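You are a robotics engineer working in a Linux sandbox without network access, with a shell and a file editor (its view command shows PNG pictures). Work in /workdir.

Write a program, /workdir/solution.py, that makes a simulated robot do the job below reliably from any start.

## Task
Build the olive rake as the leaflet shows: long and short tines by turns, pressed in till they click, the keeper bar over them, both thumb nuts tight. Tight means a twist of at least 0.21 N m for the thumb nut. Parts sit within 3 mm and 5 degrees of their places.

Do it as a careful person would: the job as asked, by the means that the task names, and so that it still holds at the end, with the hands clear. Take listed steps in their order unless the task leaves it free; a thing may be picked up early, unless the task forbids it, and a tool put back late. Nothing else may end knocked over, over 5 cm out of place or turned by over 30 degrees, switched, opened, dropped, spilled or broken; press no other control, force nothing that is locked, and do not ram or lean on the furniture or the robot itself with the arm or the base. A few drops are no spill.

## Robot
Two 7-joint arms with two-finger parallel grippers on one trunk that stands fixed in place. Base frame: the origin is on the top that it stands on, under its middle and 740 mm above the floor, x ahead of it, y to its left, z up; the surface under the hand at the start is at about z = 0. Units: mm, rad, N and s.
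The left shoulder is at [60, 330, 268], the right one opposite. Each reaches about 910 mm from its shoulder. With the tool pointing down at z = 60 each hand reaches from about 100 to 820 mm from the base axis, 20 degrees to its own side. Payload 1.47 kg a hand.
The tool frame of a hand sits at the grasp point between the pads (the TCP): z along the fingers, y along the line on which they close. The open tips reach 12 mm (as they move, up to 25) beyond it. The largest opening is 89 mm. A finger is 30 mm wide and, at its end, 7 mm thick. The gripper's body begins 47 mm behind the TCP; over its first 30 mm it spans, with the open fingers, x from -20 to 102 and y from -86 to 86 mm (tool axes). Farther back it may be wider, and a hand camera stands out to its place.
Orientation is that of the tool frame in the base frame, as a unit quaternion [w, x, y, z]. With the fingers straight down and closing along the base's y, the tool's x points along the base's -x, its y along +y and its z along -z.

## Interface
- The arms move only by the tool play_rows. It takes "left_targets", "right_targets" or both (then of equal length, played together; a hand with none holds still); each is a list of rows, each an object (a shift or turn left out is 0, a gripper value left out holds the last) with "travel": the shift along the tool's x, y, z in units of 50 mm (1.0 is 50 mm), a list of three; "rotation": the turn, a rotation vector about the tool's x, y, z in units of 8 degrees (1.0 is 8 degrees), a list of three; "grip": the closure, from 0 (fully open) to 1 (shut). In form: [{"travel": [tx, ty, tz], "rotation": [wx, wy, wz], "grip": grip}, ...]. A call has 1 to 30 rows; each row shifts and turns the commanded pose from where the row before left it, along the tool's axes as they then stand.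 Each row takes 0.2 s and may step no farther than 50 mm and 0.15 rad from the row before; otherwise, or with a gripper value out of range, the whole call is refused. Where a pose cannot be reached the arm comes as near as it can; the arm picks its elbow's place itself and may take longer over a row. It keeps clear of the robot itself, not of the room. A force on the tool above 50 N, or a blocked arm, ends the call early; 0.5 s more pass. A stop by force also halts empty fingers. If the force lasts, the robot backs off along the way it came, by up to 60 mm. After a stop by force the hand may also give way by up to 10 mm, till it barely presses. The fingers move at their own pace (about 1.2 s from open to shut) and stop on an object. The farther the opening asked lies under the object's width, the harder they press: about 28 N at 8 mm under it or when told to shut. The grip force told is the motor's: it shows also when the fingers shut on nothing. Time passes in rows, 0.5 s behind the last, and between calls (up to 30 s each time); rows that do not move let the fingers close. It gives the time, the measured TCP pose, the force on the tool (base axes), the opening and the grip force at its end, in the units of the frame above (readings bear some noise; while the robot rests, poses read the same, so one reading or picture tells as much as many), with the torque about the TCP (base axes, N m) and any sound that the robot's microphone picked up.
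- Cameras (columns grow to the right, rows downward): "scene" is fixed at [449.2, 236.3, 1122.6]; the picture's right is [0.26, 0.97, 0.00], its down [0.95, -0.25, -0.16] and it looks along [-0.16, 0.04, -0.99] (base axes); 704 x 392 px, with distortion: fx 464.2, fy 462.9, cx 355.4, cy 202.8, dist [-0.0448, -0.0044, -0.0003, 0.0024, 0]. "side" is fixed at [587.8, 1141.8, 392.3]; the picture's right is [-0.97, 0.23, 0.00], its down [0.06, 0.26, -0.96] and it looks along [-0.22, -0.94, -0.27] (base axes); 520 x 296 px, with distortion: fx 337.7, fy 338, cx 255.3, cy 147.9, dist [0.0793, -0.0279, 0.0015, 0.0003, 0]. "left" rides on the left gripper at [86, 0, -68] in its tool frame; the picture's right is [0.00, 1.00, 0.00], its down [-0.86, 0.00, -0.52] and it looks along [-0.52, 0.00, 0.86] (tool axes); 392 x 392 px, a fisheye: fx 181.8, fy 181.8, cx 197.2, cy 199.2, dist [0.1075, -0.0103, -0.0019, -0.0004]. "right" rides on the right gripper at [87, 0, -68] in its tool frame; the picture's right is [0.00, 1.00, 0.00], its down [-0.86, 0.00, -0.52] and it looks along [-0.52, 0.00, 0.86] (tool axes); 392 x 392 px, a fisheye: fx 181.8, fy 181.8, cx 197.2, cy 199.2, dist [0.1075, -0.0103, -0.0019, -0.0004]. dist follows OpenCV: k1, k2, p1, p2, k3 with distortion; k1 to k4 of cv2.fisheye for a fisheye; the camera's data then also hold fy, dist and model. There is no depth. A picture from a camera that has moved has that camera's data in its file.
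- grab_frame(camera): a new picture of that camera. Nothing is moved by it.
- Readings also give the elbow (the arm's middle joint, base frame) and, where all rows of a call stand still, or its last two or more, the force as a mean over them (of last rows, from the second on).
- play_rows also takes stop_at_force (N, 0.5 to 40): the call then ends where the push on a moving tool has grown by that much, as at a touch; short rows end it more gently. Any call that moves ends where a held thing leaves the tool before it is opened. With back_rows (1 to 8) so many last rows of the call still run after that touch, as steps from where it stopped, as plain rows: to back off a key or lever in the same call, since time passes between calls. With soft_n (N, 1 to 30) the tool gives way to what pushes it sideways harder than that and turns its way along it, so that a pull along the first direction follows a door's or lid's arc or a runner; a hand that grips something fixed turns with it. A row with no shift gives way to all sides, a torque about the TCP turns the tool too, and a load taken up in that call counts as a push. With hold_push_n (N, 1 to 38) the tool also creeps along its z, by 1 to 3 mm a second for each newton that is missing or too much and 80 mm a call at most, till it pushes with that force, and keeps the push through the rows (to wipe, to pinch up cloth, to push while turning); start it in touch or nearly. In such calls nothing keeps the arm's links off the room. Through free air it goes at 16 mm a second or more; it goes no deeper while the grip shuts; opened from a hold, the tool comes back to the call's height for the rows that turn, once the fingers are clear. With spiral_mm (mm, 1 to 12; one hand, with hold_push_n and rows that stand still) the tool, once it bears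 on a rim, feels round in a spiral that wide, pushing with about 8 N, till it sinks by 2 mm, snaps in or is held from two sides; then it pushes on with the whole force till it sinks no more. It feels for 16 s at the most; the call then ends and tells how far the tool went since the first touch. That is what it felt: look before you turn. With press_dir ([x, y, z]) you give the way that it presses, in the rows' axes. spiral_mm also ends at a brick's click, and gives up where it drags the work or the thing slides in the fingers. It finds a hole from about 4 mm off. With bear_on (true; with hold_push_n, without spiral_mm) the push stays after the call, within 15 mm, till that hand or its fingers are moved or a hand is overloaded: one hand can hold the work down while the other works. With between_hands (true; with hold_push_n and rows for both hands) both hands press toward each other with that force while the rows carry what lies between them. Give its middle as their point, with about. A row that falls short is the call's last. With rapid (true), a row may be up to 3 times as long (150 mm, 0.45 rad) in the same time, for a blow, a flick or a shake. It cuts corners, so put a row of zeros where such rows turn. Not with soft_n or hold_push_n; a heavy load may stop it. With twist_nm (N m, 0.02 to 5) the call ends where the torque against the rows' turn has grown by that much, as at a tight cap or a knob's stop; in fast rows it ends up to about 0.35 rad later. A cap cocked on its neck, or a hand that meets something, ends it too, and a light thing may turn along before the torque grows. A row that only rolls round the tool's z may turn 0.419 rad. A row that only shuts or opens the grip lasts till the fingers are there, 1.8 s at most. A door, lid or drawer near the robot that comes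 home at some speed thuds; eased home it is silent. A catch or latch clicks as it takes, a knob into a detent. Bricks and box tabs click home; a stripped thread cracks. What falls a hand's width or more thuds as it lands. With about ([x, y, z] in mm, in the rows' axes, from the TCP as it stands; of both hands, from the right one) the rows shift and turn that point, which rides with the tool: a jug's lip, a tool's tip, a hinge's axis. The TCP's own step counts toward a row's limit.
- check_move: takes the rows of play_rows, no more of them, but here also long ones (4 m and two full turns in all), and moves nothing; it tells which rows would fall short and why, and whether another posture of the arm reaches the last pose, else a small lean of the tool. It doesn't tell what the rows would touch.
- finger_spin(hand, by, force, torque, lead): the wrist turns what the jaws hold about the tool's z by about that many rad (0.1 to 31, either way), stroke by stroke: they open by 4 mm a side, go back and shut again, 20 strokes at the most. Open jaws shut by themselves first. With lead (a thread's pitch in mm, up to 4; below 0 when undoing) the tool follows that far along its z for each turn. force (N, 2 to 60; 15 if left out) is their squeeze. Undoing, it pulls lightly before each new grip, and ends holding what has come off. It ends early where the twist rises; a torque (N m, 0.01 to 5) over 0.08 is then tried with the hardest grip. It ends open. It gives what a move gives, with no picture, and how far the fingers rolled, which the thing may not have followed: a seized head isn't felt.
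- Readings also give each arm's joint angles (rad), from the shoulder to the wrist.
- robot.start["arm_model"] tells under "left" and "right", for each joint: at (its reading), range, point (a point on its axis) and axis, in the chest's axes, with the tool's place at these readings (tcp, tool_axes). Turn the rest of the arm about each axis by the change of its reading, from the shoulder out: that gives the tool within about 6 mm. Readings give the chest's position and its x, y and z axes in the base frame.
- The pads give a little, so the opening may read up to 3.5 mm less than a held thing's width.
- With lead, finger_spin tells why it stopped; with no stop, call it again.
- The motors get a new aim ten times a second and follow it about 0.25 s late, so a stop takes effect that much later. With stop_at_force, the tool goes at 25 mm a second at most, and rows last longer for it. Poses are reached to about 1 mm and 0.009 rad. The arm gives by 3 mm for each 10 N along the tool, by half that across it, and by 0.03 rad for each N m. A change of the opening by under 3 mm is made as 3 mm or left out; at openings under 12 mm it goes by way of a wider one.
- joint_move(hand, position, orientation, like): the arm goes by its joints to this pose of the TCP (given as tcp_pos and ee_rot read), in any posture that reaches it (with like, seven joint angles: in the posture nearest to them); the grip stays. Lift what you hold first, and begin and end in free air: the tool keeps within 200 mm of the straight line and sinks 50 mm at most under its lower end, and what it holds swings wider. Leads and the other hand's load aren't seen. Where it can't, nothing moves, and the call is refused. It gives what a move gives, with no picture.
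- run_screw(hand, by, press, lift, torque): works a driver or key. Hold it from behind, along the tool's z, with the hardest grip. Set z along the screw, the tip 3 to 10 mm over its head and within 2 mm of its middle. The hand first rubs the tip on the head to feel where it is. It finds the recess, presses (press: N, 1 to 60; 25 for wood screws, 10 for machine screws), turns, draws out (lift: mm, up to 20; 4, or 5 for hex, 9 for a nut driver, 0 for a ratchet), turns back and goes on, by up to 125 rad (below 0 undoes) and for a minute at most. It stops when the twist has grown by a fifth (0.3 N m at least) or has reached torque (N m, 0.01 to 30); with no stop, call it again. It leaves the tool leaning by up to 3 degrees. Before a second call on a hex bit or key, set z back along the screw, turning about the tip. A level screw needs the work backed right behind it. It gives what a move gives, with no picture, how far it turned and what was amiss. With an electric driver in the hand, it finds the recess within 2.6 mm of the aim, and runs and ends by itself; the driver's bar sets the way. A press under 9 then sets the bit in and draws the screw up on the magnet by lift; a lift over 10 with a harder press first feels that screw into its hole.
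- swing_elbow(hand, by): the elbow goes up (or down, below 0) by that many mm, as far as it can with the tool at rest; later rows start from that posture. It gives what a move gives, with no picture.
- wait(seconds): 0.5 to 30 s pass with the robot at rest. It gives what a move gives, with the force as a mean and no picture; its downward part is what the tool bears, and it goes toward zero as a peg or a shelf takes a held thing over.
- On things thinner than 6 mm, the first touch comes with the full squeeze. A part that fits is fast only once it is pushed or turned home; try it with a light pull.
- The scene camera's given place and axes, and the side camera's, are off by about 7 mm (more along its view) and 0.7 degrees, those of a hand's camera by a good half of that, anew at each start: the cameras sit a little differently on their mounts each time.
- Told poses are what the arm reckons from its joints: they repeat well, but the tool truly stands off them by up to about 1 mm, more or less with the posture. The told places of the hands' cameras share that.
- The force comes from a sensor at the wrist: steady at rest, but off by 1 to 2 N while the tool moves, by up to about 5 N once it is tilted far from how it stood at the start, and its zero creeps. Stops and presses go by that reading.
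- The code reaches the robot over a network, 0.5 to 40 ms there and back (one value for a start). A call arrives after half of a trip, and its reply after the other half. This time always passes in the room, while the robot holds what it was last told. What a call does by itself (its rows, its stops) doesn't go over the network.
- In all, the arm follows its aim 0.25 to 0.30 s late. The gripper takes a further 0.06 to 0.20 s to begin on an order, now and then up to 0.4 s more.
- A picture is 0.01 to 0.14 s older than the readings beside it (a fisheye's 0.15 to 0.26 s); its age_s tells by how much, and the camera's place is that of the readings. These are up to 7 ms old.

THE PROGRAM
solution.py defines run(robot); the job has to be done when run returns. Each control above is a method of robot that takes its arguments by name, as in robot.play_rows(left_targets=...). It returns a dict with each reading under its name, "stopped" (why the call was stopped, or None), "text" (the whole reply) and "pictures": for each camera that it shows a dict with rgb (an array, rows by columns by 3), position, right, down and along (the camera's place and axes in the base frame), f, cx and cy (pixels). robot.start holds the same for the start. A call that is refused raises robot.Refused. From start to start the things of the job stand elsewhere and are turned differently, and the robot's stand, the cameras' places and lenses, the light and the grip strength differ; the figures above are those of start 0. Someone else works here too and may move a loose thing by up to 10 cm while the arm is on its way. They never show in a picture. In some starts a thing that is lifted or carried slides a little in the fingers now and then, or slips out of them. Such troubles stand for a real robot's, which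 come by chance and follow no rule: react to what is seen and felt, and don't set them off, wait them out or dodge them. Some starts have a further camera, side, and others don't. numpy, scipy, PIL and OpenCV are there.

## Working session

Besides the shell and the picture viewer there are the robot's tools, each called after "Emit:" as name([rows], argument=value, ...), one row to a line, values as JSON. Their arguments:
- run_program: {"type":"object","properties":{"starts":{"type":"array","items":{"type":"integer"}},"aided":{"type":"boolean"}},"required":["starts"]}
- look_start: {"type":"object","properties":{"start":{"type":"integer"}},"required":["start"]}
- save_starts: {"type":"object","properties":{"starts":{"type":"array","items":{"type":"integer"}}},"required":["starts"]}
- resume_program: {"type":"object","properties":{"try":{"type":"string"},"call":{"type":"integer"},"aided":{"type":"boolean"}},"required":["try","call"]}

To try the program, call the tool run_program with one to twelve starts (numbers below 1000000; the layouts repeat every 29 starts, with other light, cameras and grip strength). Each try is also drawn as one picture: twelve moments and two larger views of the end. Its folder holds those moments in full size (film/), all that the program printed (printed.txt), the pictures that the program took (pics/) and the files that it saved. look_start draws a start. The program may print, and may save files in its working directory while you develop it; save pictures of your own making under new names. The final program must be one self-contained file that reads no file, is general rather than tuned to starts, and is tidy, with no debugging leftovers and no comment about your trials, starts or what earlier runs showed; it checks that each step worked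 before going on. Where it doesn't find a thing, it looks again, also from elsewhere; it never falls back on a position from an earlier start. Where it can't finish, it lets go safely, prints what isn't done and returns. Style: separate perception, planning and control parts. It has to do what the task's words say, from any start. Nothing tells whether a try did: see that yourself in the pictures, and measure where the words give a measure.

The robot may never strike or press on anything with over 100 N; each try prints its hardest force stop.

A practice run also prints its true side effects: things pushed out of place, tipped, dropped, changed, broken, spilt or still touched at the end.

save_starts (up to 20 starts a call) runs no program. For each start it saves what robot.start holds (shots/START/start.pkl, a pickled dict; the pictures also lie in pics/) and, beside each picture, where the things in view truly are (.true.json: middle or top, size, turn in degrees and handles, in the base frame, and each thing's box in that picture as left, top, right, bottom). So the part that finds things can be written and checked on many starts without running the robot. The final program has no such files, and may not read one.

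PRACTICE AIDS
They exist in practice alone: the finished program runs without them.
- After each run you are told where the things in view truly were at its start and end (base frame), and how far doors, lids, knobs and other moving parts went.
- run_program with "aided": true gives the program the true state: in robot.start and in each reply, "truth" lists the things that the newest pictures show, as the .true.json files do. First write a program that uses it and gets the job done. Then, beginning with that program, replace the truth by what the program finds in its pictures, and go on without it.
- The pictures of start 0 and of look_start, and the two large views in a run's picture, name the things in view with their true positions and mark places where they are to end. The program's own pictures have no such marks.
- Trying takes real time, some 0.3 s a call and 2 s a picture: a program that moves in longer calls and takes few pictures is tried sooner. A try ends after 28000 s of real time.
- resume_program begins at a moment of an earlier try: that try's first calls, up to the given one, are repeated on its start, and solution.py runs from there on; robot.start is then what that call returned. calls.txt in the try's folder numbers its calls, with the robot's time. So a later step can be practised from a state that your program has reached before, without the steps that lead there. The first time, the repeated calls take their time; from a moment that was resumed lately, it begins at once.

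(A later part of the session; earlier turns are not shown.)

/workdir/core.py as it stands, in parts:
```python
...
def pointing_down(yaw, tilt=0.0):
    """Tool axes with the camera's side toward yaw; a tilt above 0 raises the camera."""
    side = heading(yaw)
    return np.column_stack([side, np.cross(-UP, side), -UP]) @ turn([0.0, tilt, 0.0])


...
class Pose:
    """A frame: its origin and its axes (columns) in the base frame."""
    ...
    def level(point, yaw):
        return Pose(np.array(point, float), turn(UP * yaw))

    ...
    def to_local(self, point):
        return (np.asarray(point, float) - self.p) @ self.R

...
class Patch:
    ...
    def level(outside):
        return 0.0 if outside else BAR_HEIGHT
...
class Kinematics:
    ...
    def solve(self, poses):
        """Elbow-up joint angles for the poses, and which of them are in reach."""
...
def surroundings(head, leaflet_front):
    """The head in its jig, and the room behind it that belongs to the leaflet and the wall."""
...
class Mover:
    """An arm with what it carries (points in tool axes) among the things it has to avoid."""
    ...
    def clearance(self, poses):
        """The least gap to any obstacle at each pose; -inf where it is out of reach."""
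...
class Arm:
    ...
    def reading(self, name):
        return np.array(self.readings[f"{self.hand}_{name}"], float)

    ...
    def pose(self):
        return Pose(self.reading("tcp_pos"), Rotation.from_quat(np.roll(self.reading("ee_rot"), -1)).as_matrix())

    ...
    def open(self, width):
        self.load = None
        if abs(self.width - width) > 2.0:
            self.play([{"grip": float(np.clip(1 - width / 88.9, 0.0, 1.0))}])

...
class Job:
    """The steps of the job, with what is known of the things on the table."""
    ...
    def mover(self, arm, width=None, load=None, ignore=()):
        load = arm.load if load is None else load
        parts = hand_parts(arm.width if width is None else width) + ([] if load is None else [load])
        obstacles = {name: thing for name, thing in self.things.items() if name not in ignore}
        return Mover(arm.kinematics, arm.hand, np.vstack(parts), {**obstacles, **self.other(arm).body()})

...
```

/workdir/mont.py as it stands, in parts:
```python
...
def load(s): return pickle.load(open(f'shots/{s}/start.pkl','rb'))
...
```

Emit:
run_program(starts=[58,59,60,62], aided=true)

```text
start 58: the program ran to its end; ended at 290 s after 255 calls; force stops 0; side effects: none; picture: runs/016_start58/film.png
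truly, at the start (base frame, mm): keeper bar middle [462.0, 499.0, 6.0], turned -111.0 degrees; long tine middle [661.0, 478.0, 89.0], turned -135.0 degrees; long tine middle [637.0, 454.0, 89.0], turned -135.0 degrees; long tine middle [613.0, 429.0, 89.0], turned -135.0 degrees; long tine middle [589.0, 405.0, 89.0], turned -135.0 degrees; long tine middle [565.0, 381.0, 89.0], turned -135.0 degrees; long tine middle [541.0, 357.0, 89.0], turned -135.0 degrees; short tine middle [204.0, 20.0, 69.0], turned -135.0 degrees; short tine middle [180.0, -4.0, 69.0], turned -135.0 degrees; short tine middle [156.0, -28.0, 69.0], turned -135.0 degrees; short tine middle [132.0, -52.0, 69.0], turned -135.0 degrees; short tine middle [108.0, -76.0, 69.0], turned -135.0 degrees; thumb nut middle [178.0, 355.0, 8.0], turned 128.0 degrees; thumb nut middle [115.0, 111.0, 8.0], turned -156.0 degrees; rake head middle [382.0, 184.0, 88.0], turned -135.0 degrees; leaflet middle [547.0, 100.0, 133.0], turned -132.0 degrees
truly, at the end (base frame, mm): keeper bar middle [462.0, 499.0, 6.0], turned -111.0 degrees; long tine middle [304.0, 106.0, 177.0], turned -134.0 degrees; long tine middle [335.0, 137.0, 177.0], turned -136.0 degrees; long tine middle [366.0, 169.0, 177.0], turned -135.0 degrees; long tine middle [397.0, 200.0, 177.0], turned -135.0 degrees; long tine middle [428.0, 231.0, 177.0], turned -135.0 degrees; long tine middle [459.0, 262.0, 177.0], turned -135.0 degrees; short tine middle [319.0, 122.0, 157.0], turned -135.0 degrees; short tine middle [350.0, 153.0, 157.0], turned -134.0 degrees; short tine middle [381.0, 184.0, 157.0], turned -135.0 degrees; short tine middle [413.0, 215.0, 157.0], turned -135.0 degrees; short tine middle [444.0, 246.0, 157.0],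 turned -135.0 degrees; thumb nut middle [178.0, 355.0, 8.0], turned 128.0 degrees; thumb nut middle [115.0, 111.0, 8.0], turned -156.0 degrees; rake head middle [381.0, 184.0, 88.0], turned -135.0 degrees; leaflet middle [547.0, 100.0, 133.0], turned -132.0 degrees
head at [381.4 185.2], -135.79 deg; misfit 0.30 px
long [[-235.8, -269.8, -303.8, -337.8, -371.8, -405.8], [-13.4, -13.4, -13.4, -13.4, -13.4, -13.4]]
short [[242.0, 276.0, 310.0, 344.0, 378.0], [-4.0, -4.0, -4.0, -4.0, -4.0]]
long -110.0 depth 16.7 [7.8, 11.3, 14.3, 17.2] heard: snap
long -66.0 depth 17.0 [8.4, 11.5, 14.8, 17.9, 19.3] heard: snap
long -22.0 depth 17.0 [8.3, 11.6, 15.1, 18.0, 20.4] heard: snap
long 22.0 depth 16.6 [8.6, 11.6, 14.8, 18.0, 21.5] heard: snap
long 66.0 depth 16.7 [8.5, 11.9, 15.0, 18.4, 21.6, 24.3] heard: snap
long 110.0 depth 17.2 [8.5, 11.7, 14.8, 17.8] heard: snap
short 88.0 depth 16.9 [9.5, 13.1, 17.0, 18.7, 23.4] heard: snap
short 44.0 depth 16.9 [9.5, 12.9, 15.2] heard: snap
short 0.0 depth 16.8 [8.7, 12.1, 15.6, 17.0] heard: snap
short -44.0 depth 17.3 [8.8, 12.4, 14.7] heard: snap
short -88.0 depth 16.9 [8.0, 11.5, 14.6, 17.6, 18.5] heard: snap
real 416 s

start 59: the program ran to its end; ended at 270 s after 230 calls; force stops 0; side effects: none; picture: runs/016_start59/film.png
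truly, at the start (base frame, mm): keeper bar middle [259.0, 383.0, 6.0], turned 42.0 degrees; long tine middle [590.0, 407.0, 89.0], turned -135.0 degrees; long tine middle [566.0, 383.0, 89.0], turned -135.0 degrees; long tine middle [542.0, 359.0, 89.0], turned -135.0 degrees; long tine middle [518.0, 335.0, 89.0], turned -135.0 degrees; long tine middle [494.0, 311.0, 89.0], turned -135.0 degrees; long tine middle [470.0, 287.0, 89.0], turned -135.0 degrees; short tine middle [133.0, -51.0, 69.0], turned -135.0 degrees; short tine middle [109.0, -75.0, 69.0], turned -135.0 degrees; short tine middle [85.0, -99.0, 69.0], turned -135.0 degrees; short tine middle [61.0, -123.0, 69.0], turned -135.0 degrees; short tine middle [37.0, -147.0, 69.0], turned -135.0 degrees; thumb nut middle [53.0, 81.0, 8.0], turned -151.0 degrees; thumb nut middle [-83.0, 67.0, 8.0], turned 15.0 degrees; rake head middle [311.0, 113.0, 88.0], turned -135.0 degrees; leaflet middle [593.0, 8.0, 133.0], turned -136.0 degrees
truly, at the end (base frame, mm): keeper bar middle [259.0, 383.0, 6.0], turned 42.0 degrees; long tine middle [234.0, 35.0, 177.0], turned -135.0 degrees; long tine middle [265.0, 67.0, 177.0], turned -135.0 degrees; long tine middle [296.0, 98.0, 177.0], turned -135.0 degrees; long tine middle [327.0, 129.0, 177.0], turned -135.0 degrees; long tine middle [358.0, 160.0, 177.0], turned -135.0 degrees; long tine middle [389.0, 191.0, 177.0], turned -135.0 degrees; short tine middle [249.0, 51.0, 157.0], turned -135.0 degrees; short tine middle [280.0, 82.0, 157.0], turned -135.0 degrees; short tine middle [312.0, 113.0, 157.0], turned -135.0 degrees; short tine middle [343.0, 144.0, 157.0], turned -135.0 degrees; short tine middle [37.0, -147.0, 69.0], turned -135.0 degrees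; thumb nut middle [53.0, 81.0, 8.0], turned -151.0 degrees; thumb nut middle [-83.0, 67.0, 8.0], turned 15.0 degrees; rake head middle [312.0, 113.0, 88.0], turned -135.0 degrees; leaflet middle [593.0, 8.0, 133.0], turned -136.0 degrees
head at [312.1 113.1], -134.97 deg; misfit 0.21 px
long [[-235.1, -269.1, -303.1, -337.1, -371.1, -405.1], [-9.4, -9.4, -9.4, -9.4, -9.4, -9.4]]
short [[242.6, 276.6, 310.6, 344.6, 378.6], [-9.4, -9.4, -9.4, -9.4, -9.4]]
long -110.0 depth 16.9 [8.3, 11.8, 15.0, 18.3, 20.8] heard: snap
long -66.0 depth 16.9 [8.7, 12.1, 14.5] heard: snap
long -22.0 depth 16.9 [8.6, 11.8, 14.3] heard: snap
long 22.0 depth 16.9 [8.6, 11.7, 15.2, 18.5, 20.2, 23.1] heard: snap
long 66.0 depth 17.0 [8.5, 12.1, 15.2, 18.7, 20.6, 24.2, 26.8] heard: snap
long 110.0 depth 16.0 [8.8, 11.9, 15.5, 18.8, 19.8] heard: snap
short 88.0 depth 16.9 [9.6, 12.5] heard: snap
short 44.0 depth 17.0 [9.3, 13.2, 17.2, 18.8, 21.8] heard: snap
short 0.0 depth 17.1 [9.2, 12.1] heard: snap
short -44.0 depth 15.7 [9.3, 12.9, 16.2, 18.4] heard: snap
Traceback (most recent call last):
  File "solution.py", line 1112, in run
    try: _run(W())
         ~~~~^^^^^
  File "solution.py", line 1081, in run
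    job.set_tines(SHORT)
    ~~~~~~~~~~~~~^^^^^^^
  File "solution.py", line 1072, in set_tines
    foot = self.take_tine(kind, slot)
  File "solution.py", line 1022, in take_tine
    raise Trouble(f"a {kind.name} tine is out of reach")
<run_path>.Trouble: a short tine is out of reach

real 391 s

start 60: the program ran to its end; ended at 293 s after 255 calls; force stops 0; side effects: none; picture: runs/016_start60/film.png
truly, at the start (base frame, mm): keeper bar middle [156.0, -216.0, 6.0], turned 136.0 degrees; long tine middle [88.0, 95.0, 89.0], turned -45.0 degrees; long tine middle [112.0, 71.0, 89.0], turned -45.0 degrees; long tine middle [136.0, 47.0, 89.0], turned -45.0 degrees; long tine middle [161.0, 23.0, 89.0], turned -45.0 degrees; long tine middle [185.0, -1.0, 89.0], turned -45.0 degrees; long tine middle [209.0, -25.0, 89.0], turned -45.0 degrees; short tine middle [546.0, -362.0, 69.0], turned -45.0 degrees; short tine middle [570.0, -386.0, 69.0], turned -45.0 degrees; short tine middle [594.0, -410.0, 69.0], turned -45.0 degrees; short tine middle [618.0, -434.0, 69.0], turned -45.0 degrees; short tine middle [642.0, -458.0, 69.0], turned -45.0 degrees; thumb nut middle [390.0, -468.0, 8.0], turned -109.0 degrees; thumb nut middle [467.0, -503.0, 8.0], turned -179.0 degrees; leaflet middle [506.0, 33.0, 133.0], turned -47.0 degrees; rake head middle [382.0, -184.0, 88.0], turned -45.0 degrees
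truly, at the end (base frame, mm): keeper bar middle [156.0, -216.0, 6.0], turned 136.0 degrees; long tine middle [459.0, -262.0, 177.0], turned -45.0 degrees; long tine middle [428.0, -231.0, 177.0], turned -45.0 degrees; long tine middle [397.0, -199.0, 177.0], turned -44.0 degrees; long tine middle [366.0, -168.0, 177.0], turned -36.0 degrees; long tine middle [335.0, -137.0, 177.0], turned -45.0 degrees; long tine middle [304.0, -106.0, 177.0], turned -45.0 degrees; short tine middle [444.0, -246.0, 157.0], turned -45.0 degrees; short tine middle [413.0, -215.0, 157.0], turned -45.0 degrees; short tine middle [382.0, -184.0, 157.0], turned -45.0 degrees; short tine middle [350.0, -153.0, 157.0], turned -45.0 degrees; short tine middle [319.0, -122.0, 157.0], turned -45.0 degrees; thumb nut middle [390.0, -468.0, 8.0], turned -109.0 degrees; thumb nut middle [467.0, -503.0, 8.0], turned -179.0 degrees; rake head middle [382.0, -184.0, 88.0], turned -45.0 degrees; leaflet middle [506.0, 33.0, 133.0], turned -47.0 degrees
head at [ 380.7 -183.9], -45.08 deg; misfit 0.24 px
long [[-234.8, -268.8, -302.8, -336.8, -370.8, -404.8], [-10.1, -10.1, -10.1, -10.1, -10.1, -10.1]]
short [[242.3, 276.3, 310.3, 344.3, 378.3], [-8.8, -8.8, -8.8, -8.8, -8.8]]
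long -110.0 depth 17.2 [8.8, 12.3, 16.1, 19.4, 21.1, 24.2, 28.3] heard: snap
long -66.0 depth 17.1 [8.6, 12.3, 16.0, 19.3, 22.7, 25.6] heard: snap
long -22.0 depth 16.8 [9.0, 12.3, 15.6, 19.0, 21.5] heard: snap
long 22.0 depth 16.8 [8.7, 11.7, 14.9, 18.3, 21.4, 24.3] heard: snap
long 66.0 depth 16.8 [8.7, 11.9, 15.0, 18.2, 21.1, 22.8, 26.3] heard: snap
long 110.0 depth 17.0 [8.3, 11.4, 14.3, 17.6, 20.5, 22.2] heard: snap
short 88.0 depth 17.0 [8.8, 11.8, 14.9, 18.0, 18.6] heard: snap
short 44.0 depth 16.7 [8.9, 12.3, 15.3, 18.5, 19.5] heard: snap
short 0.0 depth 16.7 [9.0, 12.6, 15.9, 17.7, 20.8] heard: snap
short -44.0 depth 16.9 [9.4, 12.3, 15.7, 17.4, 19.5] heard: snap
short -88.0 depth 16.9 [9.3, 12.8, 16.2, 18.6] heard: snap
real 416 s

start 62: the program ran to its end; ended at 126 s after 121 calls; force stops 0; side effects: none; picture: runs/016_start62/film.png
truly, at the start (base frame, mm): keeper bar middle [164.0, -181.0, 6.0], turned -40.0 degrees; long tine middle [18.0, 166.0, 89.0], turned -45.0 degrees; long tine middle [42.0, 142.0, 89.0], turned -45.0 degrees; long tine middle [66.0, 118.0, 89.0], turned -45.0 degrees; long tine middle [90.0, 94.0, 89.0], turned -45.0 degrees; long tine middle [114.0, 70.0, 89.0], turned -45.0 degrees; long tine middle [138.0, 46.0, 89.0], turned -45.0 degrees; short tine middle [475.0, -291.0, 69.0], turned -45.0 degrees; short tine middle [499.0, -315.0, 69.0], turned -45.0 degrees; short tine middle [523.0, -340.0, 69.0], turned -45.0 degrees; short tine middle [547.0, -364.0, 69.0], turned -45.0 degrees; short tine middle [571.0, -388.0, 69.0], turned -45.0 degrees; thumb nut middle [416.0, -298.0, 8.0], turned 169.0 degrees; thumb nut middle [266.0, -421.0, 8.0], turned -67.0 degrees; leaflet middle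 [462.0, 31.0, 133.0], turned -37.0 degrees; rake head middle [311.0, -113.0, 88.0], turned -45.0 degrees
truly, at the end (base frame, mm): keeper bar middle [164.0, -181.0, 6.0], turned -40.0 degrees; long tine middle [18.0, 166.0, 89.0], turned -45.0 degrees; long tine middle [42.0, 142.0, 89.0], turned -45.0 degrees; long tine middle [327.0, -129.0, 177.0], turned -44.0 degrees; long tine middle [296.0, -98.0, 177.0], turned -45.0 degrees; long tine middle [265.0, -66.0, 177.0], turned -45.0 degrees; long tine middle [234.0, -35.0, 177.0], turned -44.0 degrees; short tine middle [475.0, -291.0, 69.0], turned -45.0 degrees; short tine middle [499.0, -315.0, 69.0], turned -45.0 degrees; short tine middle [523.0, -340.0, 69.0], turned -45.0 degrees; short tine middle [547.0, -364.0, 69.0], turned -45.0 degrees; short tine middle [571.0, -388.0, 69.0], turned -45.0 degrees; thumb nut middle [416.0, -298.0, 8.0], turned 169.0 degrees; thumb nut middle [266.0, -421.0, 8.0], turned -67.0 degrees; rake head middle [311.0, -113.0, 88.0], turned -45.0 degrees; leaflet middle [462.0, 31.0, 133.0], turned -37.0 degrees
head at [ 311.8 -114.3], -45.49 deg; misfit 0.28 px
long [[-235.1, -269.1, -303.1, -337.1, -371.1, -405.1], [-11.9, -11.9, -11.9, -11.9, -11.9, -11.9]]
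short [[241.8, 275.8, 309.8, 343.8, 377.8], [-6.2, -6.2, -6.2, -6.2, -6.2]]
long -110.0 depth 17.1 [9.2, 13.0, 16.5, 20.1, 22.0, 25.5] heard: snap
long -66.0 depth 16.6 [9.2, 12.5, 16.3, 19.6, 21.3, 24.6, 27.7] heard: snap
long -22.0 depth 17.0 [9.1, 12.4, 15.7, 18.6] heard: snap
long 22.0 depth 16.8 [8.9, 12.2, 15.5, 18.2] heard: snap
Traceback (most recent call last):
  File "solution.py", line 1112, in run
    try: _run(W())
         ~~~~^^^^^
  File "solution.py", line 1080, in run
    job.set_tines(LONG)
    ~~~~~~~~~~~~~^^^^^^
  File "solution.py", line 1072, in set_tines
    foot = self.take_tine(kind, slot)
  File "solution.py", line 1022, in take_tine
    raise Trouble(f"a {kind.name} tine is out of reach")
<run_path>.Trouble: a long tine is out of reach

real 180 s
```

```bash
cd /workdir && cat > lg.py <<'E'
import pickle,glob,numpy as np,core as C,cv2
np.set_printoptions(precision=2,suppress=True,linewidth=170)
def L(name):
    d=pickle.load(open(sorted(glob.glob(f'/workdir/runs/*{name}/log.pkl'))[-1],'rb'));return d
def job_at(d,i):
    "a Job with the readings as they stood after call i"
    class R: start=dict(d['start']);Refused=Exception
    j=C.Job(R)
    for e in d['log'][:i]: j.readings.update({k:v for k,v in e.items() if k.startswith(('left','right'))})
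    for a in j.arms: a.aim=a.pose;a.mount=d['mount'][a.hand]
    j.head=C.Pose.level(*d['head']);j.worker,j.helper=sorted(j.arms,key=lambda a:j.head.to_local(a.kinematics.shoulder)[1])
    j.things.update(C.surroundings(j.head,[]));return j
E
cat > t1.py <<'E'
from lg import *
for n,foot,kind in(('59',[37,-147,12],C.SHORT),('62',[42,142,12],C.LONG)):
    d=L('start'+n)
    for i,e in enumerate(d['log']):
        if e['call']=='check_move' and 'every row' not in e['text']: print(n,i,e['stack'][1:5],e['text'][:400])
    j=job_at(d,9999);a=j.worker;foot=np.array(foot,float)
    m=j.mover(a,22);hover=C.Pose(foot+C.UP*(kind.length+38),C.pointing_down(j.head.yaw+(np.pi if n=='59' else 0)))
    print(j.helper.pose.p,j.helper.reading('joint angles'),a.reading('joint angles'))
    print(a.kinematics.solve([hover]),sorted([(round(float(C.Mover(m.kinematics,m.hand,m.shape,{k:v}).clearance([hover])[0])),str(k)) for k,v in m.obstacles.items()])[:4])
E
python t1.py
```

```text
59 226 ['travel', 'take_tine', 'set_tines', 'run'] left hand would fall short: row 14, 15, 16 (row 14: the arm would meet the other arm; short by 39.0 mm and 0.0 rad; another posture of the arm reaches the last pose)
59 227 ['travel', 'take_tine', 'set_tines', 'run'] left hand would fall short: row 15, 16, 17 (row 15: the arm would meet the other arm; short by 39.0 mm and 0.0 rad; another posture of the arm reaches the last pose)
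59 228 ['travel', 'take_tine', 'set_tines', 'run'] left hand would fall short: row 15, 16, 17 (row 15: the arm would meet the other arm; short by 39.0 mm and 0.0 rad; another posture of the arm reaches the last pose)
59 229 ['travel', 'take_tine', 'set_tines', 'run'] left hand would fall short: row 14 (row 14: the arm would meet the robot's body; short by 8.0 mm and 0.0 rad; another posture of the arm reaches the last pose)
[ 351.  -197.1  419.9] [ 0.3  -0.48  0.09  1.94  0.04  1.68 -0.04] [ 0.04 -0.54  0.43  2.29  0.22  1.35  1.15]
(array([[ 1.62,  0.1 ,  0.  ,  2.12, -0.  ,  0.92,  2.4 ]]), array([ True])) [(19, "('right', 1)"), (51, 'mast'), (71, 'right pedestal'), (91, "('right', 2)")]
62 117 ['travel', 'take_tine', 'set_tines', 'run'] right hand would fall short: row 12, 13, 14 (row 12: the arm would meet the other arm; short by 4.0 mm and 0.0 rad; another posture of the arm reaches the last pose)
62 118 ['travel', 'take_tine', 'set_tines', 'run'] right hand would fall short: row 14, 15, 16 (row 14: the arm would meet the other arm; short by 4.0 mm and 0.0 rad; another posture of the arm reaches the last pose)
62 119 ['travel', 'take_tine', 'set_tines', 'run'] right hand would fall short: row 14, 15 (row 14: the arm would meet the other arm; short by 39.0 mm and 0.0 rad; another posture of the arm reaches the last pose)
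62 120 ['travel', 'take_tine', 'set_tines', 'run'] right hand would fall short: row 13 (row 13: the arm would meet the other arm; short by 4.0 mm and 0.0 rad; another posture of the arm reaches the last pose)
[357.2 209.9 419. ] [ 0.09 -0.49  0.2   1.94  0.1   1.68 -0.11] [ 0.31 -0.52  0.26  2.31  0.13  1.33  1.31]
(array([[1.61, 0.03, 0.  , 2.07, 0.  , 1.03, 2.4 ]]), array([ True])) [(22, "('left', 0)"), (59, 'mast'), (77, 'left pedestal'), (82, "('left', 2)")]
```

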